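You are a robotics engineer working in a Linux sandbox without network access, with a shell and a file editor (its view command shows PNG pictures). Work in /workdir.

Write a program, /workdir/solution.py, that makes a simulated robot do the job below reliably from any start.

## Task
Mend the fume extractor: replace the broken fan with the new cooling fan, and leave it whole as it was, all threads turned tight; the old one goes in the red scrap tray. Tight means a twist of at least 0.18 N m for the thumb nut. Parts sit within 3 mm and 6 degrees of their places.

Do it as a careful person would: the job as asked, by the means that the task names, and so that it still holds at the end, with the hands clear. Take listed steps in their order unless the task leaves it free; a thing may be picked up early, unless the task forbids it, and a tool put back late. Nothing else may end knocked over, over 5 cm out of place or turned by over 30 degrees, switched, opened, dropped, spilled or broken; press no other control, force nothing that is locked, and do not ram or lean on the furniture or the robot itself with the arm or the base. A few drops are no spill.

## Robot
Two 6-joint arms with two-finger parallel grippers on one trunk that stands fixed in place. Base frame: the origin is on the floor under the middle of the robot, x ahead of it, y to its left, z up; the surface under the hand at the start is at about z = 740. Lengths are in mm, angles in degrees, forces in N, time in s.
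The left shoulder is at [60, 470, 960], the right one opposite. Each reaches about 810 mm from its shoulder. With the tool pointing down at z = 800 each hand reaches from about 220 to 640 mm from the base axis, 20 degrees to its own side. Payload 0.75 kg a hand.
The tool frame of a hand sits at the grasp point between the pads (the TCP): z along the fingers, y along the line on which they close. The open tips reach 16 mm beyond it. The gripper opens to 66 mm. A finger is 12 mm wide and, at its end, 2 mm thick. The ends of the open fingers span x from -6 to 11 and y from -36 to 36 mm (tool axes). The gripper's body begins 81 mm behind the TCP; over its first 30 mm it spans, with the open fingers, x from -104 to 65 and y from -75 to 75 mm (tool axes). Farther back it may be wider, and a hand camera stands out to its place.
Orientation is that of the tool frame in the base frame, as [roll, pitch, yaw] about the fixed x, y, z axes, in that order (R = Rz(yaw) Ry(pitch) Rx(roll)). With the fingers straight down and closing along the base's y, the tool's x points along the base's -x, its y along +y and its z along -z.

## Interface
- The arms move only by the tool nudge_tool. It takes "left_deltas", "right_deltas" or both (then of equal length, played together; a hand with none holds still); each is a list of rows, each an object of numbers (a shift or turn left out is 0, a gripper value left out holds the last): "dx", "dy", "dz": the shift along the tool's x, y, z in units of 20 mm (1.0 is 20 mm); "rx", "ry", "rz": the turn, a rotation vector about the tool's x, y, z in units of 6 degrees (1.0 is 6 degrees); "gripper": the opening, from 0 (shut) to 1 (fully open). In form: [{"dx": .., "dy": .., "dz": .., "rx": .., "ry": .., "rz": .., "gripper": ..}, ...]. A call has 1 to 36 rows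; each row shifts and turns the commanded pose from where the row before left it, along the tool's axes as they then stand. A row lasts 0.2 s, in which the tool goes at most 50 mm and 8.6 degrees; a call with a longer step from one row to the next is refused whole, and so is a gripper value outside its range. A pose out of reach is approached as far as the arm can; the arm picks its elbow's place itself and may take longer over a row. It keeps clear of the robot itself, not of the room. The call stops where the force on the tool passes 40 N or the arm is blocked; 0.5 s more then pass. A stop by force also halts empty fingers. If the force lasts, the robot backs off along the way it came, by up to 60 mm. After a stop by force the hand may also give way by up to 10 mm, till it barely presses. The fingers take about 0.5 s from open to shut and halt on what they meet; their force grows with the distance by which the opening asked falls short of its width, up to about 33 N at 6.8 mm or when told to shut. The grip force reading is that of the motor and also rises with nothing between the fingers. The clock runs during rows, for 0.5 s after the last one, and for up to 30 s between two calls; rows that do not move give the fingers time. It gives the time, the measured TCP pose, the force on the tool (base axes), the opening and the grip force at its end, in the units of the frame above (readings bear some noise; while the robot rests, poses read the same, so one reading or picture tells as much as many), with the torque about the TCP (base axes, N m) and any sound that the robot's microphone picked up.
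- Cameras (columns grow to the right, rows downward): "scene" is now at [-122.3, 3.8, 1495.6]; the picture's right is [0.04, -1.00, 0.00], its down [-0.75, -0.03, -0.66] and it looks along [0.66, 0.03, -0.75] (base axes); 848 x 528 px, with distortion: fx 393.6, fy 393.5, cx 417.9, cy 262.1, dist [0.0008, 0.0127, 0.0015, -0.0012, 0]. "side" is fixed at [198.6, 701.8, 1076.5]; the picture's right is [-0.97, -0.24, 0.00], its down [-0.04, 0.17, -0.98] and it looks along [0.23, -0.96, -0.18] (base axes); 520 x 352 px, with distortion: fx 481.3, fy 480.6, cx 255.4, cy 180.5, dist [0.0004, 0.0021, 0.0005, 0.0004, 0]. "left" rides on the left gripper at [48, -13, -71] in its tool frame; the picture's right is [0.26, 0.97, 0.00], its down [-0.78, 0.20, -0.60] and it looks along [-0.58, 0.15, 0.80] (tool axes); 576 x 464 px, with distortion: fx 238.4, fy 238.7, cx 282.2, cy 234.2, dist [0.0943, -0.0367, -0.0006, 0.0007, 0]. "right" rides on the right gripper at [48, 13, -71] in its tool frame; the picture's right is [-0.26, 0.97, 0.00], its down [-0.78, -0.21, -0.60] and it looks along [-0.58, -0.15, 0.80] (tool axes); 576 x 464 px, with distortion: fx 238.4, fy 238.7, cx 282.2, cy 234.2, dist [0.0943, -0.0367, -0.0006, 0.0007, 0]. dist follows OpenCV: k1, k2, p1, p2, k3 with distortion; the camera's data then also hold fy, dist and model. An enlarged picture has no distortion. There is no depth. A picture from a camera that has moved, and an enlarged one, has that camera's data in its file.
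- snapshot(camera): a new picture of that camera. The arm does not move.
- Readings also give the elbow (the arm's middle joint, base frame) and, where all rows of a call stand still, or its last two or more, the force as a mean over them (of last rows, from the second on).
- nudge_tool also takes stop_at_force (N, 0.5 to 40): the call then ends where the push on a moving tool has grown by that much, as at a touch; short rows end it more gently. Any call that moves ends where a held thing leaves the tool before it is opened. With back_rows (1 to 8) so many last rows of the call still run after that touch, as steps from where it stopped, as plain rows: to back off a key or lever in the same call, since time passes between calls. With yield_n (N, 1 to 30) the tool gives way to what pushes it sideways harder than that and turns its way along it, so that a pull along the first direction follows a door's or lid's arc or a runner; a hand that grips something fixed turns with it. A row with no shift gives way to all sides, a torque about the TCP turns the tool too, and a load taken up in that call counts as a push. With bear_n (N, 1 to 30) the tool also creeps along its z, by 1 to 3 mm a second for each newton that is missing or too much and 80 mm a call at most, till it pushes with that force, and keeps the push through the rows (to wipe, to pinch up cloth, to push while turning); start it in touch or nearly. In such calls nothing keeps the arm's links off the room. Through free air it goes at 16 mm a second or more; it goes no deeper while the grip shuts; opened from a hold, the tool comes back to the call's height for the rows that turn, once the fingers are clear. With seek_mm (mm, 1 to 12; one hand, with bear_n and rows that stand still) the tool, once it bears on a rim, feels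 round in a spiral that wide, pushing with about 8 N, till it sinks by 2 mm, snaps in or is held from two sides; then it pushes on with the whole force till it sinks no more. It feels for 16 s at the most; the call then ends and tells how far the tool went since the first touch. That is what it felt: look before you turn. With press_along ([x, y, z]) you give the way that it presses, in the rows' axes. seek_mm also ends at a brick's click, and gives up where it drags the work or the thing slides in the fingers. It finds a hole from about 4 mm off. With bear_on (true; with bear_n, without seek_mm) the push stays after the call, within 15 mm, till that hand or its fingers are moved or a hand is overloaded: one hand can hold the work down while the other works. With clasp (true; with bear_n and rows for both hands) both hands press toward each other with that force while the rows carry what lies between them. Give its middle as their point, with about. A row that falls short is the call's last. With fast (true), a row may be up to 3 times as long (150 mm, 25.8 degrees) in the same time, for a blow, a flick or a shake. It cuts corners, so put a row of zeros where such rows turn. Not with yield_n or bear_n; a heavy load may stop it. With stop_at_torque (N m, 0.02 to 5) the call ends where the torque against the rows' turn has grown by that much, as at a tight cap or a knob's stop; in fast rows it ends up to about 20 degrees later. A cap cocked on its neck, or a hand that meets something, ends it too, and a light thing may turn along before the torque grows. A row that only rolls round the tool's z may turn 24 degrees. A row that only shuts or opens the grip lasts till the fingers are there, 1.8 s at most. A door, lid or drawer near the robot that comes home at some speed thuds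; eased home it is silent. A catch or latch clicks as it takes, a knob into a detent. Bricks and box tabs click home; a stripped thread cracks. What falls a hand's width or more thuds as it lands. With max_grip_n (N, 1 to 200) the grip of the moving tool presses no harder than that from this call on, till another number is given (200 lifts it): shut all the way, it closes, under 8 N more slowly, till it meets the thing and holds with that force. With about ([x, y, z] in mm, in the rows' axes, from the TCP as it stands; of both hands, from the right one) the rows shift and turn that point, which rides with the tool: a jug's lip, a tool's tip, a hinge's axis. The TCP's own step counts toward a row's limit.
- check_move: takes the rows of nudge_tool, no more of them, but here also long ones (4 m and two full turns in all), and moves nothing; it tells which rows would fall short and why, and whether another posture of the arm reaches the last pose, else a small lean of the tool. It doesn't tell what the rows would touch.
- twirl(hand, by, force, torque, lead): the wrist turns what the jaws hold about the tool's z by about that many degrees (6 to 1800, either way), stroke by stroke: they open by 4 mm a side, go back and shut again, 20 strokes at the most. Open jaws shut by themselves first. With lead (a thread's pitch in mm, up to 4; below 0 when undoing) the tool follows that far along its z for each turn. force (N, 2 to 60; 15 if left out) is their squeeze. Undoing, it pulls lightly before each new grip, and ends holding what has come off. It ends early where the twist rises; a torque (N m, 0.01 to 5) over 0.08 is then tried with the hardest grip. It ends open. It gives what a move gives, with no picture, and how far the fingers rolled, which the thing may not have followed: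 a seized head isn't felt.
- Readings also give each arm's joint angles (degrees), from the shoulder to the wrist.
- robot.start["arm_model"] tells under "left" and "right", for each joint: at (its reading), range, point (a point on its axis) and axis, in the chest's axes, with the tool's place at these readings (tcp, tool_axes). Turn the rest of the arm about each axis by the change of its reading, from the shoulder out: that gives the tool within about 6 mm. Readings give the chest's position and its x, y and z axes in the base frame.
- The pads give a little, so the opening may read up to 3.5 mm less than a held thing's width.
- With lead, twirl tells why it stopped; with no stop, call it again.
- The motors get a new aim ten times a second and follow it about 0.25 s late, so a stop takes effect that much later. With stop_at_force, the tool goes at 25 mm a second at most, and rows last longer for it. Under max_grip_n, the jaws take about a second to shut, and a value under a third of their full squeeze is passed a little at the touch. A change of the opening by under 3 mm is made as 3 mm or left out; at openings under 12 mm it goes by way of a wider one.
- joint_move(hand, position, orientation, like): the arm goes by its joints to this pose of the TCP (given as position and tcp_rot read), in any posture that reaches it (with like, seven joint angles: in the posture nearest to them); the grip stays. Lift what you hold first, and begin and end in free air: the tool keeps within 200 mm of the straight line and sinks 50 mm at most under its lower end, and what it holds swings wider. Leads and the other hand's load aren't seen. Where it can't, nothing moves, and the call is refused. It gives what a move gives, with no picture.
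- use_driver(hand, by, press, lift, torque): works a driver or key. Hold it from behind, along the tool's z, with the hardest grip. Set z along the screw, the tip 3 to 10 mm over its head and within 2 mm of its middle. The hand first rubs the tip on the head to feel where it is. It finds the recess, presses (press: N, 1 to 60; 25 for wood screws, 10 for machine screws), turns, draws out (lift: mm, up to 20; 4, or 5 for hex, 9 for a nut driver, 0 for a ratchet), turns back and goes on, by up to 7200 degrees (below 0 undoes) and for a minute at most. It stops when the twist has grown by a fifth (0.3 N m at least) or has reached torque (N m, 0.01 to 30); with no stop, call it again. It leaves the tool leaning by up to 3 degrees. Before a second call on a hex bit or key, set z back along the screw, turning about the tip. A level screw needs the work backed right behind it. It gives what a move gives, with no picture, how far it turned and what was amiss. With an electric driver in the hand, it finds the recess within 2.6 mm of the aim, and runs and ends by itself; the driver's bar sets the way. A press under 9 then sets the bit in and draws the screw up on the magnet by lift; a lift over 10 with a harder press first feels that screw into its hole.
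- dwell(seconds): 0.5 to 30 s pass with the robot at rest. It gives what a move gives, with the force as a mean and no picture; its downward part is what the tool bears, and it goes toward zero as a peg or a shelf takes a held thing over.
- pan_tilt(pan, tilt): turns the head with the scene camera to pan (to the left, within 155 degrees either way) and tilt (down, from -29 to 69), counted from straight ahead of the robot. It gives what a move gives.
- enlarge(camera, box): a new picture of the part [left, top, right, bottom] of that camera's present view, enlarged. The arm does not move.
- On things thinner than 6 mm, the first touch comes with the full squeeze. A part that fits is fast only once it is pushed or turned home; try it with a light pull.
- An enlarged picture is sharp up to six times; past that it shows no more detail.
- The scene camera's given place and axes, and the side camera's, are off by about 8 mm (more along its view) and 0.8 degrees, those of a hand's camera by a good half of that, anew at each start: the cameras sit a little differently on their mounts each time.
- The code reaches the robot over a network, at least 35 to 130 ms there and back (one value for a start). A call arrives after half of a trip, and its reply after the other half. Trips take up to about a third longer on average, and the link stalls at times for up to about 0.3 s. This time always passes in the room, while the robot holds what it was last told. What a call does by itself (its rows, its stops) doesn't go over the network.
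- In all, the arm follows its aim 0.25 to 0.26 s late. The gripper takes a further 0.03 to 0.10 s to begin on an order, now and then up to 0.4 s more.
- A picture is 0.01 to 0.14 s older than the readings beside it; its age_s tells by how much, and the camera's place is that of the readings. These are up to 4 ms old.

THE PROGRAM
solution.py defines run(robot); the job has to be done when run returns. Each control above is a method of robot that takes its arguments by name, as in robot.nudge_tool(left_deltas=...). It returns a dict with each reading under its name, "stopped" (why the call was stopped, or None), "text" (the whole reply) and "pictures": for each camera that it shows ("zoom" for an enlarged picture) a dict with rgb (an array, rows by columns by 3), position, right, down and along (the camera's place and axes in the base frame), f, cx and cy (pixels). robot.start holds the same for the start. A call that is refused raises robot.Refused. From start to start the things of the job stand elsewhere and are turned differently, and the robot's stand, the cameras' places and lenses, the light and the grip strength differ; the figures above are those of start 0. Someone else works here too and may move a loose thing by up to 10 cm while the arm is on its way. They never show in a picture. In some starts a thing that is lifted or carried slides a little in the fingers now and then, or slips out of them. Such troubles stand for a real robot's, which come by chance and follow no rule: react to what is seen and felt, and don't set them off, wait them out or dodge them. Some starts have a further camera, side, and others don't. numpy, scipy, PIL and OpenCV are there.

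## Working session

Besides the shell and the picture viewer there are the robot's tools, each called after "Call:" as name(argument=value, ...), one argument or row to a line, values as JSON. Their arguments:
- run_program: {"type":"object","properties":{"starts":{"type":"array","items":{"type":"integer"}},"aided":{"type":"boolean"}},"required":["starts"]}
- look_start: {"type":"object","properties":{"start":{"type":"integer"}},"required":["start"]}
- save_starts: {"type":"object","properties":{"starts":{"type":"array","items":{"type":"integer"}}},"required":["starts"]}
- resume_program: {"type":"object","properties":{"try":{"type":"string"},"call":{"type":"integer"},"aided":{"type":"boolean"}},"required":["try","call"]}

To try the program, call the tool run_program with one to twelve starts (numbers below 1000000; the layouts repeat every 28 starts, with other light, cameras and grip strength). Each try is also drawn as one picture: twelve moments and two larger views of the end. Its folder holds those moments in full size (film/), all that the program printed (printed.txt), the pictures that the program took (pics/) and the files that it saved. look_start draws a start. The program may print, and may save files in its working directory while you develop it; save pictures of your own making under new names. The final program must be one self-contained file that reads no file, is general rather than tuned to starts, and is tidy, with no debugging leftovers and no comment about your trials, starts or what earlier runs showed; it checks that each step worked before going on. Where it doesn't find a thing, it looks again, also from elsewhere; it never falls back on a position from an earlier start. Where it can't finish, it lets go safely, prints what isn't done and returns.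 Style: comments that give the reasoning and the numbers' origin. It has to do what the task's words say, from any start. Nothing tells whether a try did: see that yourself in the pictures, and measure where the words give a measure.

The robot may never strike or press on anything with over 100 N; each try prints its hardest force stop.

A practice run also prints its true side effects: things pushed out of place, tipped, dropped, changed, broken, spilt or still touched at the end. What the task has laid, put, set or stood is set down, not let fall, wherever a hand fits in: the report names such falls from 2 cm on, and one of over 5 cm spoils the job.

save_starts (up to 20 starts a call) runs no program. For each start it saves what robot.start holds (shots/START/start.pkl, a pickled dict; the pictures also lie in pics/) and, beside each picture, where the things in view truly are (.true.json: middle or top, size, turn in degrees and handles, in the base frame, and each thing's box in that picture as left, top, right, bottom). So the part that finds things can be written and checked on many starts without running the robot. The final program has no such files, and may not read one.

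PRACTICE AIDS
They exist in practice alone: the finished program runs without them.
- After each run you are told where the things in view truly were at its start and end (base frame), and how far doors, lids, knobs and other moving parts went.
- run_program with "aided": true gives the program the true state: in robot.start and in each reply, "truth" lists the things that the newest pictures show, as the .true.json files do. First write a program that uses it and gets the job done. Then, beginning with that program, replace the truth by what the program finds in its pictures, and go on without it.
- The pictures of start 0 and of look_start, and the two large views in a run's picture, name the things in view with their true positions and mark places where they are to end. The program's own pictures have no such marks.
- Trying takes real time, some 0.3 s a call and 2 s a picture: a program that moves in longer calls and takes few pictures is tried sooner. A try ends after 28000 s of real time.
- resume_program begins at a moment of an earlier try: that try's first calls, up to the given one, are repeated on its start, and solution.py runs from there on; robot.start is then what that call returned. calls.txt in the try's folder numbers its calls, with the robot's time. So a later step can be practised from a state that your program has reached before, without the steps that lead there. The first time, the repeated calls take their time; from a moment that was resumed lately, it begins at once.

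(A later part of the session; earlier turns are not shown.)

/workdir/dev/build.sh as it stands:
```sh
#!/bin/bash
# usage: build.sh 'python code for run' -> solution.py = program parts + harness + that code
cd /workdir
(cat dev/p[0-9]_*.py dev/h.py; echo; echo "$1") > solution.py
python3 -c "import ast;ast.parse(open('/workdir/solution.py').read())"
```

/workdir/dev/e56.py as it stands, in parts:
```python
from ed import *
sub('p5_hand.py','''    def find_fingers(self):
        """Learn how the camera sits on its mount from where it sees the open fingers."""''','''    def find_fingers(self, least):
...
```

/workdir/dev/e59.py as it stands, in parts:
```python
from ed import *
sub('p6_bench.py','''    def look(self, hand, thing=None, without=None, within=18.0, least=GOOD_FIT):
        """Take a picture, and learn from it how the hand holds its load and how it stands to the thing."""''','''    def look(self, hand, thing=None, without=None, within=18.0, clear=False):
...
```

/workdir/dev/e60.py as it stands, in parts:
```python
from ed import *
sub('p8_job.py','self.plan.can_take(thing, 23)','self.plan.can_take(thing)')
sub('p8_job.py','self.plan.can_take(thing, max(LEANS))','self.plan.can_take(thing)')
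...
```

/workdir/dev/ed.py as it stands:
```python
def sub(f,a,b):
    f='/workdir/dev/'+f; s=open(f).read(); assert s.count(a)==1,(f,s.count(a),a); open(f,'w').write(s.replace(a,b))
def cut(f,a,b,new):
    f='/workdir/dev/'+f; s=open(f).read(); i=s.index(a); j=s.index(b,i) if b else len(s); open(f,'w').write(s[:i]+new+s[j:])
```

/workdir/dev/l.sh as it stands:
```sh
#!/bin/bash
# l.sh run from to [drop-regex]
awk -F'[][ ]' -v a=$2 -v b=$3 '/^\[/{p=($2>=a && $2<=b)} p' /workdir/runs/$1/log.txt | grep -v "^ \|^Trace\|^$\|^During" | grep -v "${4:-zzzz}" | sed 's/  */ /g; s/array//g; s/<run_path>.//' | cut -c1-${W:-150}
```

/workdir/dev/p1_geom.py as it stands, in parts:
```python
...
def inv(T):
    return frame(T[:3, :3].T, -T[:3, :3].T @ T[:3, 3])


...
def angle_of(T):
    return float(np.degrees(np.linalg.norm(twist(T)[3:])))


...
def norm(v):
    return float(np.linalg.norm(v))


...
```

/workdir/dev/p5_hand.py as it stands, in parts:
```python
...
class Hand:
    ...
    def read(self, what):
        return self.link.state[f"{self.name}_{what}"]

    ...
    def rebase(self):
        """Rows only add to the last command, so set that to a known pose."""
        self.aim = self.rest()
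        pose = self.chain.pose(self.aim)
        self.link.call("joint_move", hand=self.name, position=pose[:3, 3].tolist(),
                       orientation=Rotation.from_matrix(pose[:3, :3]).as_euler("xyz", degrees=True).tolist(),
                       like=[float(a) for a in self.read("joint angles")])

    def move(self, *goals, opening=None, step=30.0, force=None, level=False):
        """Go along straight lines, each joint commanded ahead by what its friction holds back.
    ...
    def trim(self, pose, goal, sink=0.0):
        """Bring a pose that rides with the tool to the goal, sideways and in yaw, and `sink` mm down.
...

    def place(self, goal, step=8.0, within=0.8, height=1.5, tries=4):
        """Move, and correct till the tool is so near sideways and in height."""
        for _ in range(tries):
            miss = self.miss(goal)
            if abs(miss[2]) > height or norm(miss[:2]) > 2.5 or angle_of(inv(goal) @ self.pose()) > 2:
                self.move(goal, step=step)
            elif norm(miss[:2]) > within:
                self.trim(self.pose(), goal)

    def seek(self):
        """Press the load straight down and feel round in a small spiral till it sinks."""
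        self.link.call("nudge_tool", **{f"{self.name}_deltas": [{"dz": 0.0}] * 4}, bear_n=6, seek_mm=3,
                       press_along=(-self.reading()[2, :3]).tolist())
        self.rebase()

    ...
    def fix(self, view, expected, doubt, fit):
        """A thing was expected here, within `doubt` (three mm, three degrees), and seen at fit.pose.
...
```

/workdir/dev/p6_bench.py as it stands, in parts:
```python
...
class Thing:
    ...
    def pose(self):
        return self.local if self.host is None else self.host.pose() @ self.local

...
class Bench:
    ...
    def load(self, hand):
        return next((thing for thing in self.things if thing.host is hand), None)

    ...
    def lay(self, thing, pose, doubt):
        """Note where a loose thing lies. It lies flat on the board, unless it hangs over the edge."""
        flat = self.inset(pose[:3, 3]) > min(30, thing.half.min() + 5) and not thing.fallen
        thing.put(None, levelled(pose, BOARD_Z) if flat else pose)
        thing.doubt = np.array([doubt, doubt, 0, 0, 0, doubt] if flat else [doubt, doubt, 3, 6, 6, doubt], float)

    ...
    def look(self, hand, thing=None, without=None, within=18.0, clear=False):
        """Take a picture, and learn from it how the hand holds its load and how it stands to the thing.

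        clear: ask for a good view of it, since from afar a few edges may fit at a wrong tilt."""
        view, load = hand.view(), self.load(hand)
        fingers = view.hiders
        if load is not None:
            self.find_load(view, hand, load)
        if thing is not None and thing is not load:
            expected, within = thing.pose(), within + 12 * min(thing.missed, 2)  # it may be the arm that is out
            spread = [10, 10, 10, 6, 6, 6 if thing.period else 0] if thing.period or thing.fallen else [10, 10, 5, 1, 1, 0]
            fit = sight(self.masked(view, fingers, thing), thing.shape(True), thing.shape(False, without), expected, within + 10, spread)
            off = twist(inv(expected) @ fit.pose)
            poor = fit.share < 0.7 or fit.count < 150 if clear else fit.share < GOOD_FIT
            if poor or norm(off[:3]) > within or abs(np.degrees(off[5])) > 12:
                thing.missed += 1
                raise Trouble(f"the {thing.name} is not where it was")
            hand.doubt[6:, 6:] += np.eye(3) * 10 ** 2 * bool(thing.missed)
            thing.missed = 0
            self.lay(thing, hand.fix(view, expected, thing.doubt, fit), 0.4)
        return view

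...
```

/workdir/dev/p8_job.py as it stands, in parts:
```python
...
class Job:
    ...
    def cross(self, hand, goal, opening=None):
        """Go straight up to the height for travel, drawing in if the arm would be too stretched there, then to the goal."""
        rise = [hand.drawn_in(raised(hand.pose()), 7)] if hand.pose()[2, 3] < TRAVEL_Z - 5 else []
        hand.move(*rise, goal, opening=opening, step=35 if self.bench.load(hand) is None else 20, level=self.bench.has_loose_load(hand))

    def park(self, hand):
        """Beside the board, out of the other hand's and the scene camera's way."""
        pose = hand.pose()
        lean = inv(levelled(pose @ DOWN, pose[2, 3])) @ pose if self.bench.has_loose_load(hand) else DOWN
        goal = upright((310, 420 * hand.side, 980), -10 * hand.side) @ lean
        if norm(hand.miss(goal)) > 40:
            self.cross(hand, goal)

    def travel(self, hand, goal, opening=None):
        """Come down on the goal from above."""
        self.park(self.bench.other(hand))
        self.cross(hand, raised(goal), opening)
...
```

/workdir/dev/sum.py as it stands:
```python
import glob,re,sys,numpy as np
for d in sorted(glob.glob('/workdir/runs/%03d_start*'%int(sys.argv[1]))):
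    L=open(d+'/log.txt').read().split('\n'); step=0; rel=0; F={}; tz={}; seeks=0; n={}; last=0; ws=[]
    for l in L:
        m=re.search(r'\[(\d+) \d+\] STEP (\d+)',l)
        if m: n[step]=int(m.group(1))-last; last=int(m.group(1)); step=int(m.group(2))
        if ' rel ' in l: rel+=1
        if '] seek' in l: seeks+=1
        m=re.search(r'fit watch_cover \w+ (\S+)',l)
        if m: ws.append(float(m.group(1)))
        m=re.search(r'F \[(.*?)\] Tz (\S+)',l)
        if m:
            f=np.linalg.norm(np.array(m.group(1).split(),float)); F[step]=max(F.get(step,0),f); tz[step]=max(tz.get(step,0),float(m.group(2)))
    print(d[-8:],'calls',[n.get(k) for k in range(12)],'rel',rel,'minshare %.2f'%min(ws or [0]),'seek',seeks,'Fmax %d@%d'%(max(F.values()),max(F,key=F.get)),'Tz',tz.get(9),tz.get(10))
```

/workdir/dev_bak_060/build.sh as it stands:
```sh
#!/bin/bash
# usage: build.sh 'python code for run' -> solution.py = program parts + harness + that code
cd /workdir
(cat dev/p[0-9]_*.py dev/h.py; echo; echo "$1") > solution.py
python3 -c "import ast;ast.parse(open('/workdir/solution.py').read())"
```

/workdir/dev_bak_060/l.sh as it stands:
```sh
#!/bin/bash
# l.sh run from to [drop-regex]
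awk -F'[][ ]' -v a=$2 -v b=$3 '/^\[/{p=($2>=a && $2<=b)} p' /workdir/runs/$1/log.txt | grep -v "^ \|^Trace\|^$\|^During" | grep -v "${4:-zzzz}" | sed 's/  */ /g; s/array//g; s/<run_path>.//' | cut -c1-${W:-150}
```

```bash
cd /workdir/runs; python3 - <<'E'
import pickle,glob,numpy as np
np.set_printoptions(precision=2,suppress=True,linewidth=200)
for d in ['061_start240','061_start228','061_start235']:
    for k in range(1,14):
        c=pickle.load(open(d+'/ck%d.pk'%k,'rb'))
        h=c['hands'][1]
        print(d[-3:],k,c['calls'],h['drag'],h['sag'])
E
grep -n "stopped\|seek" 061_start240/log.txt | cut -c1-250
```

```text
240 1 18 [1.04 1.03 0.94 0.9  1.02 1.1 ] [-0.05  0.07 -0.12  0.03  0.08 -0.07]
240 2 36 [1.01 1.01 0.93 0.73 0.96 1.11] [-0.05 -0.07 -0.15 -0.01  0.16 -0.06]
240 3 84 [1.12 0.92 0.76 0.64 0.61 1.12] [ 0.09  0.01 -0.1  -0.01  0.13  0.01]
240 4 150 [1.22 0.95 0.85 0.65 0.65 1.02] [ 0.07 -0.05 -0.01 -0.01  0.15 -0.02]
240 5 171 [1.06 0.77 1.03 0.73 0.85 0.86] [ 0.05 -0.7   0.54  0.03 -0.13  0.07]
240 6 174 [1.16 0.77 0.97 0.63 0.75 0.96] [ 0.03 -0.7   0.49  0.07 -0.09  0.05]
240 7 193 [1.52 0.84 1.16 0.95 1.02 1.08] [-0.06 -0.78  0.85  0.15 -0.28  0.09]
240 8 234 [1.12 0.73 1.12 1.03 1.23 1.04] [-0.09 -1.    1.    0.17 -0.38  0.18]
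240 9 285 [1.18 0.78 1.02 0.92 0.74 1.23] [-0.08 -1.14  1.1   0.11 -0.33  0.12]
240 10 430 [1.28 0.76 0.92 0.82 0.84 1.33] [-0.1  -1.11  1.    0.15 -0.28  0.1 ]
240 11 565 [1.28 0.87 1.15 0.88 0.94 1.6 ] [-0.18 -1.65  1.75 -0.01 -0.62  0.02]
240 12 583 [1.4  0.69 0.85 0.85 1.13 1.45] [-0.24 -1.54  1.65 -0.   -0.61 -0.06]
240 13 589 [1.4  0.69 0.85 0.85 1.13 1.45] [-0.24 -1.54  1.65 -0.   -0.61 -0.06]
228 1 18 [1.12 1.   1.02 0.74 1.15 0.81] [-0.    0.06 -0.08  0.03  0.03 -0.  ]
228 2 31 [1.15 0.97 1.01 0.6  1.15 1.01] [ 0.01 -0.01  0.    0.04 -0.06 -0.05]
228 3 74 [1.25 0.94 0.8  0.5  0.82 1.16] [-0.    0.08 -0.1   0.06  0.1   0.03]
228 4 119 [1.15 0.93 0.73 0.57 0.92 1.06] [ 0.02  0.1  -0.17  0.08  0.15  0.06]
228 5 140 [1.27 0.94 0.85 0.7  0.96 0.98] [ 0.08  0.05 -0.27  0.01  0.22  0.14]
228 6 143 [1.24 0.94 0.91 0.66 0.88 1.03] [ 0.08  0.05 -0.21  0.02  0.18  0.15]
228 7 163 [1.3  1.   0.92 0.92 0.76 1.24] [ 0.12  0.14 -0.34 -0.08  0.3   0.23]
228 8 205 [1.16 1.04 0.77 0.89 0.73 1.23] [ 0.08  0.22 -0.68 -0.07  0.36  0.19]
228 9 249 [1.05 1.01 0.74 0.78 0.67 1.52] [ 0.1   0.36 -0.89 -0.14  0.48  0.24]
228 10 372 [0.95 0.98 0.81 0.71 0.66 1.6 ] [ 0.12  0.42 -0.83 -0.12  0.48  0.27]
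228 11 499 [1.59 0.97 0.94 0.94 0.7  1.41] [ 0.03  0.47 -0.91 -0.03  0.65  0.21]
228 12 519 [1.32 0.99 1.02 0.91 0.67 1.44] [ 0.08  0.59 -1.11 -0.05  0.7   0.2 ]
228 13 525 [1.32 0.99 1.02 0.91 0.67 1.44] [ 0.08  0.59 -1.11 -0.05  0.7   0.2 ]
235 1 18 [0.98 0.93 0.96 0.81 0.87 1.19] [-0.04  0.13 -0.12  0.03  0.03 -0.04]
235 2 31 [1.16 0.95 1.03 0.75 0.91 1.35] [ 0.    0.16 -0.24 -0.01  0.11 -0.05]
235 3 81 [1.28 0.93 1.23 0.5  1.09 1.35] [-0.01 -0.    0.14  0.1  -0.07 -0.07]
235 4 132 [1.51 0.86 1.07 0.83 0.9  1.51] [ 0.13 -0.02  0.09  0.06 -0.05 -0.04]
235 5 152 [1.45 0.76 1.07 0.81 0.81 1.38] [ 0.17 -0.16  0.24  0.04 -0.05  0.02]
235 6 155 [1.4  0.76 1.06 0.8  0.84 1.48] [ 0.19 -0.16  0.23  0.04 -0.03  0.05]
235 7 175 [1.38 0.8  1.18 0.81 1.18 1.5 ] [ 0.2  -0.1   0.31 -0.02 -0.14  0.11]
235 8 231 [1.6  0.85 1.11 1.32 1.03 1.6 ] [ 0.23 -0.08  0.25 -0.03 -0.1   0.13]
235 9 270 [1.41 0.87 0.99 1.01 0.93 1.37] [ 0.21 -0.2   0.32 -0.07 -0.05  0.14]
235 10 407 [1.6  0.9  0.94 1.11 0.74 1.38] [ 0.31 -0.18  0.63 -0.02 -0.18  0.28]
235 11 533 [1.6  0.86 1.07 1.31 0.84 1.19] [ 0.29 -0.38  0.69 -0.1  -0.12  0.26]
235 12 550 [1.6  0.87 0.84 1.03 0.94 1.09] [ 0.24 -0.41  0.42 -0.12  0.03  0.19]
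235 13 556 [1.6  0.87 0.84 1.03 0.94 1.09] [ 0.24 -0.41  0.42 -0.12  0.03  0.19]
208:[92 189]   l 29 [0, 38] [389.7  42.7 866.7] F [ 1.8 -3.1  0.5] Tz 0.05 gap 0.0 grip 26  ['stopped in row 6 (left hand): the held thing left the tool']
221:    raise Trouble(f"the {self.name} hand was stopped: {stopped}")
222:<run_path>.Trouble: the left hand was stopped: stopped in row 6 (left hand): the held thing left the tool; the commanded pose is now the measured one
691:[319 554] seek
692:[320 558]   l 4  [376.7  36.8 862.7] F [-0.2  0.4  3.1] Tz 0.02 gap 23.4 grip 32  ['the left tool went since the first touch: [1.6, -0.8, -6.3]', 'stopped in row 4 (left hand): it sank and bears again, or is held from two sides']
```

```bash
cd /workdir/dev; cat ed.py; cat > e61.py <<'E'
exec(open('ed.py').read())
cut('p5_hand.py','    def place(self','    def seek(self','''    def place(self, goal, step=8.0, within=0.8, height=1.5, tries=4):
        """Move, and correct till the tool is so near sideways and in height; after so many tries, only a gross miss."""
        for tried in range(tries + 3):
            miss, lax = self.miss(goal), 1 if tried < tries else 2.5
            if max(abs(miss[2]) / height, norm(miss[:2]) / 2.5, angle_of(inv(goal) @ self.pose()) / 2) > lax:
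                self.move(goal, step=step)
            elif norm(miss[:2]) > within and tried < tries:
                self.trim(self.pose(), goal)

''')
sub('p6_bench.py','''            self.lay(thing, hand.fix(view, expected, thing.doubt, fit), 0.4)''','''            # A large thing that is mostly hidden tells its height and tilt less well than the arm's readings do.
            glimpse = np.array([0, 0, 10, 5, 5, 0]) * (thing.period == 180 and fit.count < 60)
            self.lay(thing, hand.fix(view, expected, thing.doubt + glimpse, fit), 0.4)''')
sub('p8_job.py','''            self.cross(hand, goal)

''','''            self.cross(hand, goal)
            if self.bench.load(hand) is None:  # over many rows, the command drifts from their sum by some mm
                hand.rebase()

''')
E
python3 e61.py && sed -n '/def place/,/def seek/p' p5_hand.py && sed -n '/def park/,/def travel/p' p8_job.py && ./build.sh 'def run(robot): run_steps(robot)'
```

```text
def sub(f,a,b):
    f='/workdir/dev/'+f; s=open(f).read(); assert s.count(a)==1,(f,s.count(a),a); open(f,'w').write(s.replace(a,b))
def cut(f,a,b,new):
    f='/workdir/dev/'+f; s=open(f).read(); i=s.index(a); j=s.index(b,i) if b else len(s); open(f,'w').write(s[:i]+new+s[j:])
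    def place(self, goal, step=8.0, within=0.8, height=1.5, tries=4):
        """Move, and correct till the tool is so near sideways and in height; after so many tries, only a gross miss."""
        for tried in range(tries + 3):
            miss, lax = self.miss(goal), 1 if tried < tries else 2.5
            if max(abs(miss[2]) / height, norm(miss[:2]) / 2.5, angle_of(inv(goal) @ self.pose()) / 2) > lax:
                self.move(goal, step=step)
            elif norm(miss[:2]) > within and tried < tries:
                self.trim(self.pose(), goal)

    def seek(self):
    def park(self, hand):
        """Beside the board, out of the other hand's and the scene camera's way."""
        pose = hand.pose()
        lean = inv(levelled(pose @ DOWN, pose[2, 3])) @ pose if self.bench.has_loose_load(hand) else DOWN
        goal = upright((310, 420 * hand.side, 980), -10 * hand.side) @ lean
        if norm(hand.miss(goal)) > 40:
            self.cross(hand, goal)
            if self.bench.load(hand) is None:  # over many rows, the command drifts from their sum by some mm
                hand.rebase()

    def travel(self, hand, goal, opening=None):
```

Call:
run_program(
  starts=[241,242,243,244,245,246,247,248,249,250,251,252],
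  aided=true,
)

```text
start 241: the program ran to its end; ended at 906 s after 564 calls; force stops 0; side effects: none; picture: runs/062_start241/film.png
truly, at the start (base frame, mm): fume extractor base middle [410.0, -45.0, 797.0], turned -37.0 degrees; cooling fan middle [309.0, -208.0, 758.0], turned 50.0 degrees; fan shroud middle [410.0, -45.0, 800.0], turned -37.0 degrees; carbon filter middle [410.0, -45.0, 818.0], turned -37.0 degrees; intake grille middle [410.0, -45.0, 830.0], turned -37.0 degrees; thumb nut middle [359.0, -6.0, 842.0], turned -37.0 degrees; thumb nut middle [462.0, -85.0, 842.0], turned -37.0 degrees; red scrap tray top [460.0, -342.0, 752.0], turned -90.0 degrees; grey parts board middle [399.0, -98.0, 744.0], turned -90.0 degrees; red scrap tray middle [460.0, -342.0, 763.0], turned -90.0 degrees; fume extractor leaflet middle [664.0, -76.0, 873.0], turned -90.0 degrees
truly, at the end (base frame, mm): fume extractor base middle [415.0, -48.0, 797.0], turned -38.0 degrees; cooling fan middle [435.0, -64.0, 798.0], turned 142.0 degrees; fan shroud middle [414.0, -48.0, 800.0], turned -38.0 degrees; carbon filter middle [415.0, -48.0, 818.0], turned -37.0 degrees; intake grille middle [415.0, -48.0, 830.0], turned -38.0 degrees; thumb nut middle [364.0, -8.0, 842.0], turned 47.0 degrees; thumb nut middle [466.0, -88.0, 842.0], turned 70.0 degrees; broken fan middle [457.0, -343.0, 762.0], turned -165.0 degrees; red scrap tray top [460.0, -342.0, 752.0], turned -90.0 degrees; red scrap tray middle [460.0, -342.0, 763.0], turned -90.0 degrees; orange cloth middle [604.0, 427.0, 766.0], its own corners [[490.0, 469.0, 741.0], [630.0, 443.0, 741.0], [746.0, 349.0, 741.0], [548.0, 468.0, 800.0]], 19% lying open; grey parts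 board middle [399.0, -98.0, 744.0], turned -90.0 degrees
(74) Try 1 failed, since the right hand was stopped: stopped in row 4 (right hand): the held thing left the tool; the commanded pose is now the measured one.
The thumb nut has slipped out of the hand.
(185) Try 1 failed, since the new fan is not where it was.
all done 564

start 242: the program ran to its end; ended at 905 s after 551 calls; force stops 0; side effects: none; picture: runs/062_start242/film.png
truly, at the start (base frame, mm): fume extractor base middle [471.0, -80.0, 797.0], turned -107.0 degrees; cooling fan middle [336.0, -162.0, 758.0], turned -168.0 degrees; fan shroud middle [471.0, -80.0, 800.0], turned -107.0 degrees; carbon filter middle [471.0, -80.0, 818.0], turned -107.0 degrees; intake grille middle [471.0, -80.0, 830.0], turned -107.0 degrees; thumb nut middle [490.0, -18.0, 842.0], turned -107.0 degrees; thumb nut middle [451.0, -142.0, 842.0], turned -107.0 degrees; red scrap tray top [455.0, -324.0, 752.0], turned 113.0 degrees; red scrap tray middle [455.0, -324.0, 763.0], turned 113.0 degrees; grey parts board middle [438.0, -118.0, 744.0], turned -89.0 degrees
truly, at the end (base frame, mm): fume extractor base middle [470.0, -83.0, 797.0], turned -106.0 degrees; cooling fan middle [463.0, -108.0, 798.0], turned -106.0 degrees; fan shroud middle [470.0, -84.0, 800.0], turned -107.0 degrees; carbon filter middle [470.0, -84.0, 818.0], turned -106.0 degrees; intake grille middle [470.0, -84.0, 830.0], turned -106.0 degrees; thumb nut middle [489.0, -21.0, 842.0], turned 41.0 degrees; thumb nut middle [452.0, -146.0, 842.0], turned -81.0 degrees; broken fan middle [455.0, -324.0, 762.0], turned -157.0 degrees; red scrap tray top [456.0, -324.0, 752.0], turned 113.0 degrees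; red scrap tray middle [456.0, -324.0, 763.0], turned 113.0 degrees; grey parts board middle [438.0, -118.0, 744.0], turned -89.0 degrees; orange cloth middle [654.0, 377.0, 766.0], its own corners [[540.0, 419.0, 741.0], [680.0, 393.0, 741.0], [796.0, 299.0, 741.0], [598.0, 418.0, 800.0]], 19% lying open
all done 551

start 243: the program ran to its end; ended at 889 s after 581 calls; force stops 0; side effects: none; picture: runs/062_start243/film.png
truly, at the start (base frame, mm): fume extractor base middle [408.0, -42.0, 797.0], turned -111.0 degrees; cooling fan middle [309.0, -230.0, 758.0], turned 122.0 degrees; fan shroud middle [408.0, -42.0, 800.0], turned -111.0 degrees; carbon filter middle [408.0, -42.0, 818.0], turned -111.0 degrees; intake grille middle [408.0, -42.0, 830.0], turned -111.0 degrees; thumb nut middle [432.0, 19.0, 842.0], turned -111.0 degrees; thumb nut middle [385.0, -102.0, 842.0], turned -111.0 degrees; red scrap tray top [346.0, -364.0, 752.0], turned 169.0 degrees; grey parts board middle [380.0, -88.0, 744.0], turned -89.0 degrees; red scrap tray middle [346.0, -364.0, 763.0], turned 169.0 degrees; fume extractor leaflet middle [651.0, -62.0, 873.0], turned -90.0 degrees
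truly, at the end (base frame, mm): fume extractor base middle [409.0, -45.0, 797.0], turned -113.0 degrees; cooling fan middle [399.0, -68.0, 798.0], turned 156.0 degrees; fan shroud middle [409.0, -45.0, 800.0], turned -114.0 degrees; carbon filter middle [409.0, -45.0, 818.0], turned -114.0 degrees; intake grille middle [410.0, -46.0, 830.0], turned -113.0 degrees; thumb nut middle [435.0, 15.0, 842.0], turned 71.0 degrees; thumb nut middle [383.0, -105.0, 842.0], turned -36.0 degrees; broken fan middle [336.0, -362.0, 762.0], turned -161.0 degrees; red scrap tray top [346.0, -364.0, 752.0], turned 169.0 degrees; red scrap tray middle [346.0, -364.0, 763.0], turned 169.0 degrees; orange cloth middle [604.0, 377.0, 766.0], its own corners [[490.0, 419.0, 741.0], [630.0, 393.0, 741.0], [746.0, 299.0, 741.0], [548.0, 418.0, 800.0]], 19% lying open; grey parts board middle [380.0, -88.0, 744.0], turned -89.0 degrees
all done 581

start 244: the program ran to its end; ended at 929 s after 657 calls; force stops 0; side effects: none; picture: runs/062_start244/film.png
truly, at the start (base frame, mm): fume extractor base middle [405.0, 4.0, 797.0], turned -105.0 degrees; cooling fan middle [332.0, -156.0, 758.0], turned 112.0 degrees; fan shroud middle [405.0, 4.0, 800.0], turned -105.0 degrees; carbon filter middle [405.0, 4.0, 818.0], turned -105.0 degrees; intake grille middle [405.0, 4.0, 830.0], turned -105.0 degrees; thumb nut middle [421.0, 67.0, 842.0], turned -105.0 degrees; thumb nut middle [389.0, -59.0, 842.0], turned -105.0 degrees; red scrap tray top [393.0, -321.0, 752.0], turned 175.0 degrees; grey parts board middle [439.0, -53.0, 744.0], turned -88.0 degrees; red scrap tray middle [393.0, -321.0, 763.0], turned 175.0 degrees; fume extractor leaflet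 middle [715.0, -40.0, 873.0], turned -90.0 degrees
truly, at the end (base frame, mm): fume extractor base middle [406.0, 5.0, 797.0], turned -102.0 degrees; cooling fan middle [401.0, -19.0, 798.0], turned 168.0 degrees; fan shroud middle [407.0, 5.0, 800.0], turned -102.0 degrees; carbon filter middle [406.0, 5.0, 818.0], turned -102.0 degrees; intake grille middle [406.0, 5.0, 830.0], turned -102.0 degrees; thumb nut middle [419.0, 69.0, 842.0], turned 58.0 degrees; thumb nut middle [393.0, -58.0, 842.0], turned -92.0 degrees; broken fan middle [394.0, -319.0, 762.0], turned -155.0 degrees; red scrap tray top [393.0, -320.0, 752.0], turned 175.0 degrees; red scrap tray middle [393.0, -320.0, 763.0], turned 175.0 degrees; orange cloth middle [654.0, 427.0, 766.0], its own corners [[540.0, 469.0, 741.0], [680.0, 443.0, 741.0], [796.0, 349.0, 741.0], [598.0, 468.0, 800.0]], 19% lying open
all done 657

start 245: the program ran to its end; ended at 966 s after 573 calls; force stops 0; side effects: none; picture: runs/062_start245/film.png
truly, at the start (base frame, mm): fume extractor base middle [496.0, 93.0, 797.0], turned -18.0 degrees; cooling fan middle [452.0, -41.0, 757.0], turned -26.0 degrees; fan shroud middle [496.0, 93.0, 800.0], turned -18.0 degrees; carbon filter middle [496.0, 93.0, 818.0], turned -18.0 degrees; intake grille middle [496.0, 93.0, 830.0], turned -18.0 degrees; thumb nut middle [434.0, 113.0, 842.0], turned -18.0 degrees; thumb nut middle [558.0, 74.0, 842.0], turned -18.0 degrees; red scrap tray top [608.0, -130.0, 752.0], turned 83.0 degrees; red scrap tray middle [608.0, -130.0, 763.0], turned 83.0 degrees; grey parts board middle [484.0, 145.0, 744.0], turned -45.0 degrees
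truly, at the end (base frame, mm): fume extractor base middle [502.0, 101.0, 797.0], turned -15.0 degrees; cooling fan middle [526.0, 94.0, 798.0], turned -15.0 degrees; fan shroud middle [502.0, 101.0, 800.0], turned -15.0 degrees; carbon filter middle [502.0, 100.0, 818.0], turned -15.0 degrees; intake grille middle [502.0, 100.0, 830.0], turned -15.0 degrees; thumb nut middle [439.0, 118.0, 842.0], turned -140.0 degrees; thumb nut middle [564.0, 84.0, 842.0], turned 103.0 degrees; broken fan middle [608.0, -127.0, 762.0], turned -142.0 degrees; red scrap tray top [608.0, -130.0, 752.0], turned 83.0 degrees; orange cloth middle [302.0, 623.0, 766.0], its own corners [[192.0, 572.0, 741.0], [309.0, 653.0, 741.0], [457.0, 668.0, 741.0], [233.0, 612.0, 800.0]], 19% lying open; grey parts board middle [484.0, 145.0, 744.0], turned -45.0 degrees; fume extractor leaflet middle [691.0, 313.0, 873.0], turned -44.0 degrees
all done 573

start 246: the program ran to its end; ended at 890 s after 570 calls; force stops 0; side effects: none; picture: runs/062_start246/film.png
truly, at the start (base frame, mm): fume extractor base middle [442.0, -82.0, 797.0], turned -51.0 degrees; cooling fan middle [313.0, -246.0, 758.0], turned -23.0 degrees; fan shroud middle [442.0, -82.0, 800.0], turned -51.0 degrees; carbon filter middle [442.0, -82.0, 818.0], turned -51.0 degrees; intake grille middle [442.0, -82.0, 830.0], turned -51.0 degrees; thumb nut middle [401.0, -31.0, 842.0], turned -51.0 degrees; thumb nut middle [483.0, -132.0, 842.0], turned -51.0 degrees; red scrap tray top [461.0, -334.0, 752.0], turned -89.0 degrees; grey parts board middle [397.0, -90.0, 744.0], turned -89.0 degrees; red scrap tray middle [461.0, -334.0, 763.0], turned -89.0 degrees; fume extractor leaflet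 middle [665.0, -90.0, 873.0], turned -90.0 degrees
truly, at the end (base frame, mm): fume extractor base middle [439.0, -84.0, 797.0], turned -51.0 degrees; cooling fan middle [455.0, -104.0, 798.0], turned 39.0 degrees; fan shroud middle [439.0, -83.0, 800.0], turned -51.0 degrees; carbon filter middle [439.0, -83.0, 818.0], turned -51.0 degrees; intake grille middle [439.0, -83.0, 830.0], turned -51.0 degrees; thumb nut middle [398.0, -33.0, 842.0], turned 35.0 degrees; thumb nut middle [480.0, -134.0, 842.0], turned 73.0 degrees; broken fan middle [461.0, -333.0, 762.0], turned -164.0 degrees; red scrap tray top [461.0, -334.0, 752.0], turned -89.0 degrees; red scrap tray middle [461.0, -334.0, 763.0], turned -89.0 degrees; orange cloth middle [604.0, 377.0, 766.0], its own corners [[490.0, 419.0, 741.0], [630.0, 393.0, 741.0], [746.0, 299.0, 741.0], [548.0, 418.0, 800.0]], 19% lying open; grey parts board middle [397.0, -90.0, 744.0], turned -89.0 degrees
all done 570

start 247: the program ran to its end; ended at 916 s after 559 calls; force stops 0; side effects: none; picture: runs/062_start247/film.png
truly, at the start (base frame, mm): fume extractor base middle [421.0, 7.0, 797.0], turned -77.0 degrees; cooling fan middle [305.0, -115.0, 758.0], turned 70.0 degrees; fan shroud middle [421.0, 7.0, 800.0], turned -77.0 degrees; carbon filter middle [421.0, 7.0, 818.0], turned -77.0 degrees; intake grille middle [421.0, 7.0, 830.0], turned -77.0 degrees; thumb nut middle [406.0, 70.0, 842.0], turned -77.0 degrees; thumb nut middle [436.0, -56.0, 842.0], turned -77.0 degrees; red scrap tray top [503.0, -285.0, 752.0], turned -91.0 degrees; grey parts board middle [447.0, -39.0, 744.0], turned -91.0 degrees; red scrap tray middle [503.0, -285.0, 763.0], turned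 -91.0 degrees; fume extractor leaflet middle [715.0, -40.0, 873.0], turned -90.0 degrees; orange cloth middle [654.0, 427.0, 766.0], its own corners [[540.0, 469.0, 741.0], [680.0, 443.0, 741.0], [796.0, 349.0, 741.0], [598.0, 468.0, 800.0]], 19% lying open
truly, at the end (base frame, mm): fume extractor base middle [414.0, 5.0, 797.0], turned -80.0 degrees; cooling fan middle [419.0, -20.0, 798.0], turned 10.0 degrees; fan shroud middle [414.0, 5.0, 800.0], turned -80.0 degrees; carbon filter middle [415.0, 5.0, 818.0], turned -80.0 degrees; intake grille middle [415.0, 5.0, 830.0], turned -80.0 degrees; thumb nut middle [403.0, 69.0, 842.0], turned 150.0 degrees; thumb nut middle [426.0, -59.0, 842.0], turned -69.0 degrees; broken fan middle [502.0, -284.0, 762.0], turned 29.0 degrees; red scrap tray top [503.0, -285.0, 752.0], turned -91.0 degrees; red scrap tray middle [503.0, -285.0, 763.0], turned -91.0 degrees; orange cloth middle [654.0, 427.0, 766.0], its own corners [[540.0, 469.0, 741.0], [680.0, 443.0, 741.0], [796.0, 349.0, 741.0], [598.0, 468.0, 800.0]], 19% lying open
all done 559

start 248: the program ran to its end; ended at 1187 s after 711 calls; force stops 0; side effects: none; picture: runs/062_start248/film.png
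truly, at the start (base frame, mm): fume extractor base middle [443.0, 94.0, 797.0], turned -106.0 degrees; cooling fan middle [334.0, -110.0, 757.0], turned 50.0 degrees; fan shroud middle [443.0, 94.0, 800.0], turned -106.0 degrees; carbon filter middle [443.0, 94.0, 818.0], turned -106.0 degrees; intake grille middle [443.0, 94.0, 830.0], turned -106.0 degrees; thumb nut middle [461.0, 157.0, 842.0], turned -106.0 degrees; thumb nut middle [425.0, 31.0, 842.0], turned -106.0 degrees; red scrap tray top [424.0, -264.0, 752.0], turned 25.0 degrees; red scrap tray middle [424.0, -264.0, 763.0], turned 25.0 degrees; grey parts board middle [488.0, -14.0, 744.0], turned -89.0 degrees
truly, at the end (base frame, mm): fume extractor base middle [447.0, 99.0, 797.0], turned -106.0 degrees; cooling fan middle [440.0, 74.0, 798.0], turned -16.0 degrees; fan shroud middle [446.0, 99.0, 800.0], turned -106.0 degrees; carbon filter middle [447.0, 98.0, 818.0], turned -106.0 degrees; intake grille middle [447.0, 99.0, 830.0], turned -106.0 degrees; thumb nut middle [465.0, 161.0, 842.0], turned -4.0 degrees; thumb nut middle [429.0, 36.0, 842.0], turned -25.0 degrees; broken fan middle [424.0, -265.0, 762.0], turned 25.0 degrees; red scrap tray top [424.0, -264.0, 752.0], turned 25.0 degrees; red scrap tray middle [424.0, -264.0, 763.0], turned 25.0 degrees; orange cloth middle [704.0, 427.0, 766.0], its own corners [[590.0, 469.0, 741.0], [730.0, 443.0, 741.0], [846.0, 349.0, 741.0], [648.0, 468.0, 800.0]], 19% lying open
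(280) Try 1 failed, since the left hand was stopped: stopped in row 5 (left hand): the held thing left the tool; the commanded pose is now the measured one.
The thumb nut has slipped out of the hand.
(344) Try 2 failed, since the left hand was stopped: stopped in row 9 (left hand): the held thing left the tool; the commanded pose is now the measured one.
The thumb nut has slipped out of the hand.
all done 711

start 249: the program ran to its end; ended at 1047 s after 689 calls; force stops 0; side effects: none; picture: runs/062_start249/film.png
truly, at the start (base frame, mm): fume extractor base middle [434.0, 6.0, 797.0], turned -56.0 degrees; cooling fan middle [370.0, -172.0, 758.0], turned 40.0 degrees; fan shroud middle [434.0, 6.0, 800.0], turned -56.0 degrees; carbon filter middle [434.0, 6.0, 818.0], turned -56.0 degrees; intake grille middle [434.0, 6.0, 830.0], turned -56.0 degrees; thumb nut middle [398.0, 60.0, 842.0], turned -56.0 degrees; thumb nut middle [471.0, -48.0, 842.0], turned -56.0 degrees; red scrap tray top [509.0, -316.0, 752.0], turned -89.0 degrees; grey parts board middle [445.0, -72.0, 744.0], turned -89.0 degrees; red scrap tray middle [509.0, -316.0, 763.0], turned -89.0 degrees; fume extractor leaflet middle [716.0, -40.0, 873.0], turned -90.0 degrees
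truly, at the end (base frame, mm): fume extractor base middle [427.0, 2.0, 797.0], turned -60.0 degrees; cooling fan middle [440.0, -20.0, 798.0], turned 30.0 degrees; fan shroud middle [427.0, 1.0, 800.0], turned -60.0 degrees; carbon filter middle [427.0, 1.0, 818.0], turned -60.0 degrees; intake grille middle [427.0, 1.0, 830.0], turned -60.0 degrees; thumb nut middle [395.0, 58.0, 842.0], turned -154.0 degrees; thumb nut middle [459.0, -55.0, 842.0], turned 62.0 degrees; broken fan middle [508.0, -316.0, 762.0], turned -164.0 degrees; red scrap tray top [509.0, -316.0, 752.0], turned -89.0 degrees; red scrap tray middle [509.0, -316.0, 763.0], turned -89.0 degrees; orange cloth middle [654.0, 427.0, 766.0], its own corners [[540.0, 469.0, 741.0], [680.0, 443.0, 741.0], [796.0, 349.0, 741.0], [598.0, 468.0, 800.0]], 19% lying open; grey parts board middle [445.0, -72.0, 744.0], turned -89.0 degrees
(154) Try 1 failed, since the left hand was stopped: stopped in row 5 (left hand): the held thing left the tool; the commanded pose is now the measured one.
The thumb nut has slipped out of the hand.
(460) Try 1 failed, since the thumb nut is not where it should be.
(468) Try 2 failed, since the thumb nut is not where it should be.
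all done 689

start 250: the program ran to its end; ended at 881 s after 567 calls; force stops 0; side effects: none; picture: runs/062_start250/film.png
truly, at the start (base frame, mm): fume extractor base middle [388.0, 56.0, 797.0], turned -89.0 degrees; cooling fan middle [532.0, -107.0, 758.0], turned -169.0 degrees; fan shroud middle [388.0, 56.0, 800.0], turned -89.0 degrees; carbon filter middle [388.0, 56.0, 818.0], turned -89.0 degrees; intake grille middle [388.0, 56.0, 830.0], turned -89.0 degrees; thumb nut middle [387.0, 121.0, 842.0], turned -89.0 degrees; thumb nut middle [388.0, -9.0, 842.0], turned -89.0 degrees; red scrap tray top [502.0, -325.0, 752.0], turned -89.0 degrees; grey parts board middle [436.0, -81.0, 744.0], turned -89.0 degrees; orange cloth middle [654.0, 377.0, 766.0], its own corners [[540.0, 419.0, 741.0], [680.0, 393.0, 741.0], [796.0, 299.0, 741.0], [598.0, 418.0, 800.0]], 19% lying open; red scrap tray middle [502.0, -325.0, 763.0], turned -89.0 degrees; fume extractor leaflet middle [716.0, -55.0, 873.0], turned -89.0 degrees
truly, at the end (base frame, mm): fume extractor base middle [384.0, 52.0, 797.0], turned -89.0 degrees; cooling fan middle [385.0, 27.0, 798.0], turned -89.0 degrees; fan shroud middle [384.0, 52.0, 800.0], turned -89.0 degrees; carbon filter middle [384.0, 52.0, 818.0], turned -89.0 degrees; intake grille middle [384.0, 52.0, 830.0], turned -89.0 degrees; thumb nut middle [383.0, 117.0, 842.0], turned 56.0 degrees; thumb nut middle [385.0, -13.0, 842.0], turned -52.0 degrees; broken fan middle [502.0, -323.0, 762.0], turned -164.0 degrees; red scrap tray top [502.0, -324.0, 752.0], turned -89.0 degrees; red scrap tray middle [502.0, -324.0, 763.0], turned -89.0 degrees; orange cloth middle [654.0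, 377.0, 766.0], its own corners [[540.0, 419.0, 741.0], [680.0, 393.0, 741.0], [796.0, 299.0, 741.0], [598.0, 418.0, 800.0]], 19% lying open; grey parts board middle [436.0, -81.0, 744.0], turned -89.0 degrees
all done 567

start 251: the program ran to its end; ended at 877 s after 568 calls; force stops 0; side effects: none; picture: runs/062_start251/film.png
truly, at the start (base frame, mm): fume extractor base middle [454.0, -79.0, 797.0], turned -58.0 degrees; cooling fan middle [298.0, -116.0, 758.0], turned 84.0 degrees; fan shroud middle [454.0, -79.0, 800.0], turned -58.0 degrees; carbon filter middle [454.0, -79.0, 818.0], turned -58.0 degrees; intake grille middle [454.0, -79.0, 830.0], turned -58.0 degrees; thumb nut middle [419.0, -24.0, 842.0], turned -58.0 degrees; thumb nut middle [489.0, -134.0, 842.0], turned -58.0 degrees; red scrap tray top [410.0, -310.0, 752.0], turned -77.0 degrees; grey parts board middle [447.0, -51.0, 744.0], turned -91.0 degrees; red scrap tray middle [410.0, -310.0, 763.0], turned -77.0 degrees; fume extractor leaflet middle [718.0, 4.0, 873.0], turned -90.0 degrees
truly, at the end (base frame, mm): fume extractor base middle [458.0, -80.0, 797.0], turned -57.0 degrees; cooling fan middle [471.0, -102.0, 798.0], turned 123.0 degrees; fan shroud middle [458.0, -81.0, 800.0], turned -57.0 degrees; carbon filter middle [458.0, -81.0, 818.0], turned -57.0 degrees; intake grille middle [458.0, -81.0, 830.0], turned -57.0 degrees; thumb nut middle [423.0, -26.0, 842.0], turned 87.0 degrees; thumb nut middle [493.0, -135.0, 842.0], turned 114.0 degrees; broken fan middle [411.0, -309.0, 762.0], turned -152.0 degrees; red scrap tray top [410.0, -310.0, 752.0], turned -77.0 degrees; red scrap tray middle [410.0, -310.0, 763.0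], turned -77.0 degrees; orange cloth middle [654.0, 427.0, 766.0], its own corners [[540.0, 469.0, 741.0], [680.0, 443.0, 741.0], [796.0, 349.0, 741.0], [598.0, 468.0, 800.0]], 19% lying open
all done 568

start 252: the program ran to its end; ended at 919 s after 570 calls; force stops 0; side effects: none; picture: runs/062_start252/film.png
truly, at the start (base frame, mm): fume extractor base middle [479.0, 77.0, 797.0], turned -127.0 degrees; cooling fan middle [346.0, -87.0, 758.0], turned 75.0 degrees; fan shroud middle [479.0, 77.0, 800.0], turned -127.0 degrees; carbon filter middle [479.0, 77.0, 818.0], turned -127.0 degrees; intake grille middle [479.0, 77.0, 830.0], turned -127.0 degrees; thumb nut middle [519.0, 129.0, 842.0], turned -127.0 degrees; thumb nut middle [440.0, 26.0, 842.0], turned -127.0 degrees; red scrap tray top [501.0, -282.0, 752.0], turned -91.0 degrees; grey parts board middle [445.0, -37.0, 744.0], turned -91.0 degrees; red scrap tray middle [501.0, -282.0, 763.0], turned -91.0 degrees
truly, at the end (base frame, mm): fume extractor base middle [485.0, 78.0, 797.0], turned -128.0 degrees; cooling fan middle [469.0, 59.0, 798.0], turned 52.0 degrees; fan shroud middle [485.0, 78.0, 800.0], turned -128.0 degrees; carbon filter middle [485.0, 79.0, 818.0], turned -128.0 degrees; intake grille middle [485.0, 79.0, 830.0], turned -128.0 degrees; thumb nut middle [525.0, 130.0, 842.0], turned 17.0 degrees; thumb nut middle [445.0, 27.0, 842.0], turned -42.0 degrees; broken fan middle [502.0, -284.0, 762.0], turned 29.0 degrees; red scrap tray top [501.0, -282.0, 752.0], turned -91.0 degrees; red scrap tray middle [501.0, -282.0, 763.0], turned -91.0 degrees; orange cloth middle [654.0, 427.0, 766.0], its own corners [[540.0, 469.0,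 741.0], [680.0, 443.0, 741.0], [796.0, 349.0, 741.0], [598.0, 468.0, 800.0]], 19% lying open
all done 570
```

```bash
cd /workdir/dev; python3 sum.py 062; cd ../runs; python3 - <<'E'
import pickle,glob,numpy as np
np.set_printoptions(precision=2,suppress=True,linewidth=200)
for d in sorted(glob.glob('062_*')):
    c=pickle.load(open(d+'/ck11.pk','rb'))
    print(d[-3:],*[ (h['sag'][1:3]) for h in c['hands']])
E
cd ../dev; ./l.sh 062_start249 445 490 "err\|T " | head -70
```

```text
start241 calls [22, 13, 50, 49, 26, 4, 18, 38, 46, 135, 138, 19] rel 6 minshare 0.72 seek 0 Fmax 15@11 Tz 0.37 0.43
start242 calls [22, 14, 50, 50, 20, 4, 18, 33, 45, 140, 129, 20] rel 7 minshare 0.77 seek 0 Fmax 14@11 Tz 0.36 0.35
start243 calls [22, 13, 47, 54, 22, 4, 18, 45, 48, 137, 144, 21] rel 7 minshare 0.60 seek 1 Fmax 19@6 Tz 0.35 0.41
start244 calls [22, 16, 43, 51, 24, 4, 18, 42, 145, 130, 137, 19] rel 21 minshare 0.78 seek 0 Fmax 15@11 Tz 0.39 0.34
start245 calls [22, 13, 48, 42, 20, 4, 41, 54, 40, 131, 132, 20] rel 6 minshare 0.72 seek 0 Fmax 18@11 Tz 0.4 0.32
start246 calls [22, 14, 53, 52, 22, 4, 20, 37, 42, 135, 141, 22] rel 7 minshare 0.68 seek 0 Fmax 14@11 Tz 0.41 0.44
start247 calls [22, 16, 46, 63, 20, 4, 18, 33, 37, 138, 134, 22] rel 4 minshare 0.74 seek 0 Fmax 17@1 Tz 0.4 0.32
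start248 calls [22, 13, 49, 50, 20, 4, 18, 34, 53, 288, 134, 20] rel 7 minshare 0.71 seek 0 Fmax 18@9 Tz 0.35 0.38
start249 calls [22, 36, 53, 55, 20, 4, 18, 31, 32, 142, 246, 24] rel 3 minshare 0.75 seek 1 Fmax 18@11 Tz 0.37 0.37
start250 calls [22, 13, 50, 47, 20, 4, 21, 37, 44, 149, 134, 20] rel 7 minshare 0.71 seek 0 Fmax 16@3 Tz 0.35 0.35
start251 calls [22, 17, 53, 49, 22, 4, 18, 34, 34, 144, 144, 21] rel 3 minshare 0.61 seek 0 Fmax 14@4 Tz 0.37 0.45
start252 calls [22, 14, 51, 48, 26, 4, 19, 36, 55, 130, 139, 20] rel 7 minshare 0.72 seek 0 Fmax 16@11 Tz 0.37 0.36
241 [0.01 0.02] [-0.03  0.08]
242 [-0.09  0.46] [0.01 0.07]
243 [ 0.2  -0.08] [0.   0.03]
244 [-0.11 -0.  ] [ 0.12 -0.18]
245 [ 0.48 -0.8 ] [ 0.07 -0.21]
246 [ 0.08 -0.27] [-0.01  0.04]
247 [ 0.38 -0.48] [-0.29  0.3 ]
248 [ 0.08 -0.36] [-0.03  0.25]
249 [-0.06  0.19] [-0.28  0.08]
250 [-0.02  0.02] [-0.03 -0.14]
251 [ 0.01 -0.17] [0.02 0.03]
252 [ 0.2 -0.4] [ 0.1  -0.27]
[445 691] r 2 [396. -30.6 873.6] F [-1.4 -2.5 0.6] Tz 0.02 gap 23.2 grip 31 
[446 692] r 2 [396.8 -28.9 873.4] F [-1. -1. 1.5] Tz 0.0 gap 23.2 grip 31 
[447 693] r 2 [396.7 -29.5 870.5] F [-4.7 -5.9 0.5] Tz -0.06 gap 23.2 grip 31 
[448 694] r 2 [397.9 -28.3 870.4] F [-1.9 -3.3 0.9] Tz -0.07 gap 23.2 grip 31 
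[449 695] r 2 [397.4 -27.9 869.5] F [-0.2 -1.1 1. ] Tz 0.06 gap 23.2 grip 31 
[450 696] r 2 [396.1 -29.9 867.8] F [0.4 0.4 0.9] Tz 0.0 gap 23.2 grip 31 
[451 697] r 2 [397.5 -28.5 864.5] F [1.8 2.4 2.3] Tz -0.05 gap 23.2 grip 31 
[452 697] fit find_load thumb nut 0.85 45 [ 0.1 -0.2 -0.2 -0.3 0. 0.2]
[452 697] load [ 4. -0.1 18.2] tilt 3
[452 697] fit look extractor 0.91 150 [-2.3 0.2 -5.2 0.5 1.7 -0.1]
[453 698] r 4 [396.2 -28.5 860. ] F [5.4 9. 1.7] Tz 0.0 gap 23.2 grip 30 
[453 698] release right thumb nut extractor
[454 699] r 2 [38] [396.2 -28.5 859.6] F [ 4.4 6.7 -0.4] Tz 0.0 gap 38.3 
[455 701] r 5 [395.5 -29.4 881. ] F [ 1. 0.5 -3.8] Tz 0.01 gap 38.3 
[456 706] r 22 [38] [397.4 -32.4 910.9] F [-1.5 -0.8 0.9] Tz -0.02 gap 38.3 
[457 706] fit look extractor 0.76 324 [ 9. 2.6 2.2 0.3 -6.9 0.6]
[458 708] r 6 [400.6 -43.4 875.3] F [ 7.7 11.1 -0.6] Tz -0.02 gap 38.3 
[459 709] r 2 [401.1 -41.8 874.8] F [ 6.9 9.1 -0.4] Tz 0.0 gap 38.3 
[460 709] fit look extractor 0.73 268 [ 0.5 -0.2 0.3 -0.4 -0.4 -0.1]
[460 709] fit measure thumb nut 0.26 17 [-1.7 2.8 -0.4 -0.1 -0.1 0. ]
[460 709] Traceback (most recent call last):
Trouble: the thumb nut is not where it should be
[460 709] stand_back
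[461 717] r 30 [ 318. -408.2 976.1] F [ 2. 1.3 -0.5] Tz 0.05 gap 38.3 
[462 718] survey
[463 718] fit survey extractor 0.77 611 [ 2.9 -4. 1.2 0.1 -0.3 -0.9]
[463 718] fit survey scrap tray 0.80 217 [ 0.5 3.2 0.2 -0.4 -0.2 0.5]
[463 718] retrieve
[464 725] r 29 [38] [400.3 -38.4 905.1] F [-6.9 -8.5 -2.8] Tz 0.02 gap 38.3 
[465 725] fit look extractor 0.79 343 [-3. 3.7 -0.3 0. 0. 0.8]
[466 727] r 5 [400.8 -40. 876.9] F [1.1 1.9 1.3] Tz 0.0 gap 38.3 
[467 728] r 2 [398.7 -44.4 873.6] F [-5.5 -5.3 -0.7] Tz 0.01 gap 38.3 
[468 728] fit look extractor 0.70 230 [ 0.3 0.4 0.3 0.1 -0.1 0. ]
[468 728] fit measure thumb nut 0.27 18 [-2.2 2.8 -1.3 1.1 1.2 0.8]
[468 728] Traceback (most recent call last):
Trouble: the thumb nut is not where it should be
[468 728] stand_back
[469 736] r 30 [ 315.6 -409.6 973.7] F [ 4.3 0.7 -0.2] Tz -0.02 gap 38.3 
[470 737] retrieve
[471 740] r 13 [66] [373. -72.8 957.1] F [-5.1 -6.9 -1.5] Tz 0.01 gap 66.1 
[472 740] fit look extractor 0.89 416 [-0.6 -2.7 -0.4 -0.5 0.3 0.6]
[474 740] RECO thumb nut [414.5 -7. 757.8] [387.3 -43.9 845.7 149.1 32.8] [(70, 0.96, 32, 839), (69, 0.96, 32, 839), (68, 0.92, 32, 839)]
[475 745] r 13 [ 320.5 -410.4 976. ] F [4.8 2.2 0.5] Tz 0.01 gap 66.1 
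[477 746] choose thumb nut ('right', 'lean 36', [([388.7, -47.4, 839.8, 111.5])])
[477 746] choose cover ('left', 'lean 0', [([356.8, -1.7, 788. , 124.6]), ([455.1, 107.5, 748. , 120.7])])
[477 746] choose thumb nut ('right', 'lean 36', [([388.7, -47.4, 839.8, 111.5]), ([ 437.7, -112.7, 748. , 120.7])])
[477 746] grasp right thumb nut
[478 756] r 18 [38] [392.7 -26.9 913.9] F [-6.8 -8.2 -1.5] Tz -0.01 gap 38.0 
[479 756] fit look thumb nut 0.90 65 [-0. -0.1 -0.3 -0.4 0.7 0. ]
[480 758] r 6 [394.5 -26.1 879.7] F [0.9 0.5 2.4] Tz 0.0 gap 38.0 
[481 758] fit look thumb nut 0.89 66 [-0.1 0.3 0.2 0.9 -0.6 -0. ]
[482 760] r 6 [393.7 -27.7 853.9] F [-0.7 -0.2 2.2] Tz 0.01 gap 38.0 
[483 761] r 2 [14] [393.9 -27.5 853.8] F [1.8 2.2 0.3] Tz 0.04 gap 23.2 grip 30 
[483 761] lift right
[484 765] r 18 [394.5 -26.8 919.4] F [-0.5 1.4 -3.1] Tz 0.04 gap 23.2 grip 30 
[485 765] fit find_load thumb nut 1.00 49 [ 0. 0.3 0.2 0.6 -0.5 -0. ]
[485 765] load [ 7.3 0.1 16.9] tilt 35
[485 765] set_down right
[486 767] r 7 [ 448.6 -105.1 889.7] F [ 9.2 5.8 -1.4] Tz 0.09 gap 23.2 grip 30 
[487 769] r 7 [ 445.8 -103.7 812.6] F [1.8 0.9 2.8] Tz 0.13 gap 23.2 grip 30 q6 -107.8 
[488 771] r 4 [ 444.3 -104.4 804.1] F [1.6 0.8 2. ] Tz 0.13 gap 23.2 grip 30 q6 -108.5 
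[489 772] r 4 [ 443.7 -104.7 796.3] F [1.2 0.3 1.4] Tz 0.1 gap 23.2 grip 30 
[490 773] r 3 [ 445.3 -103.8 790.8] F [-4. -2.8 2.4] Tz 0.11 gap 23.2 grip 31 
```

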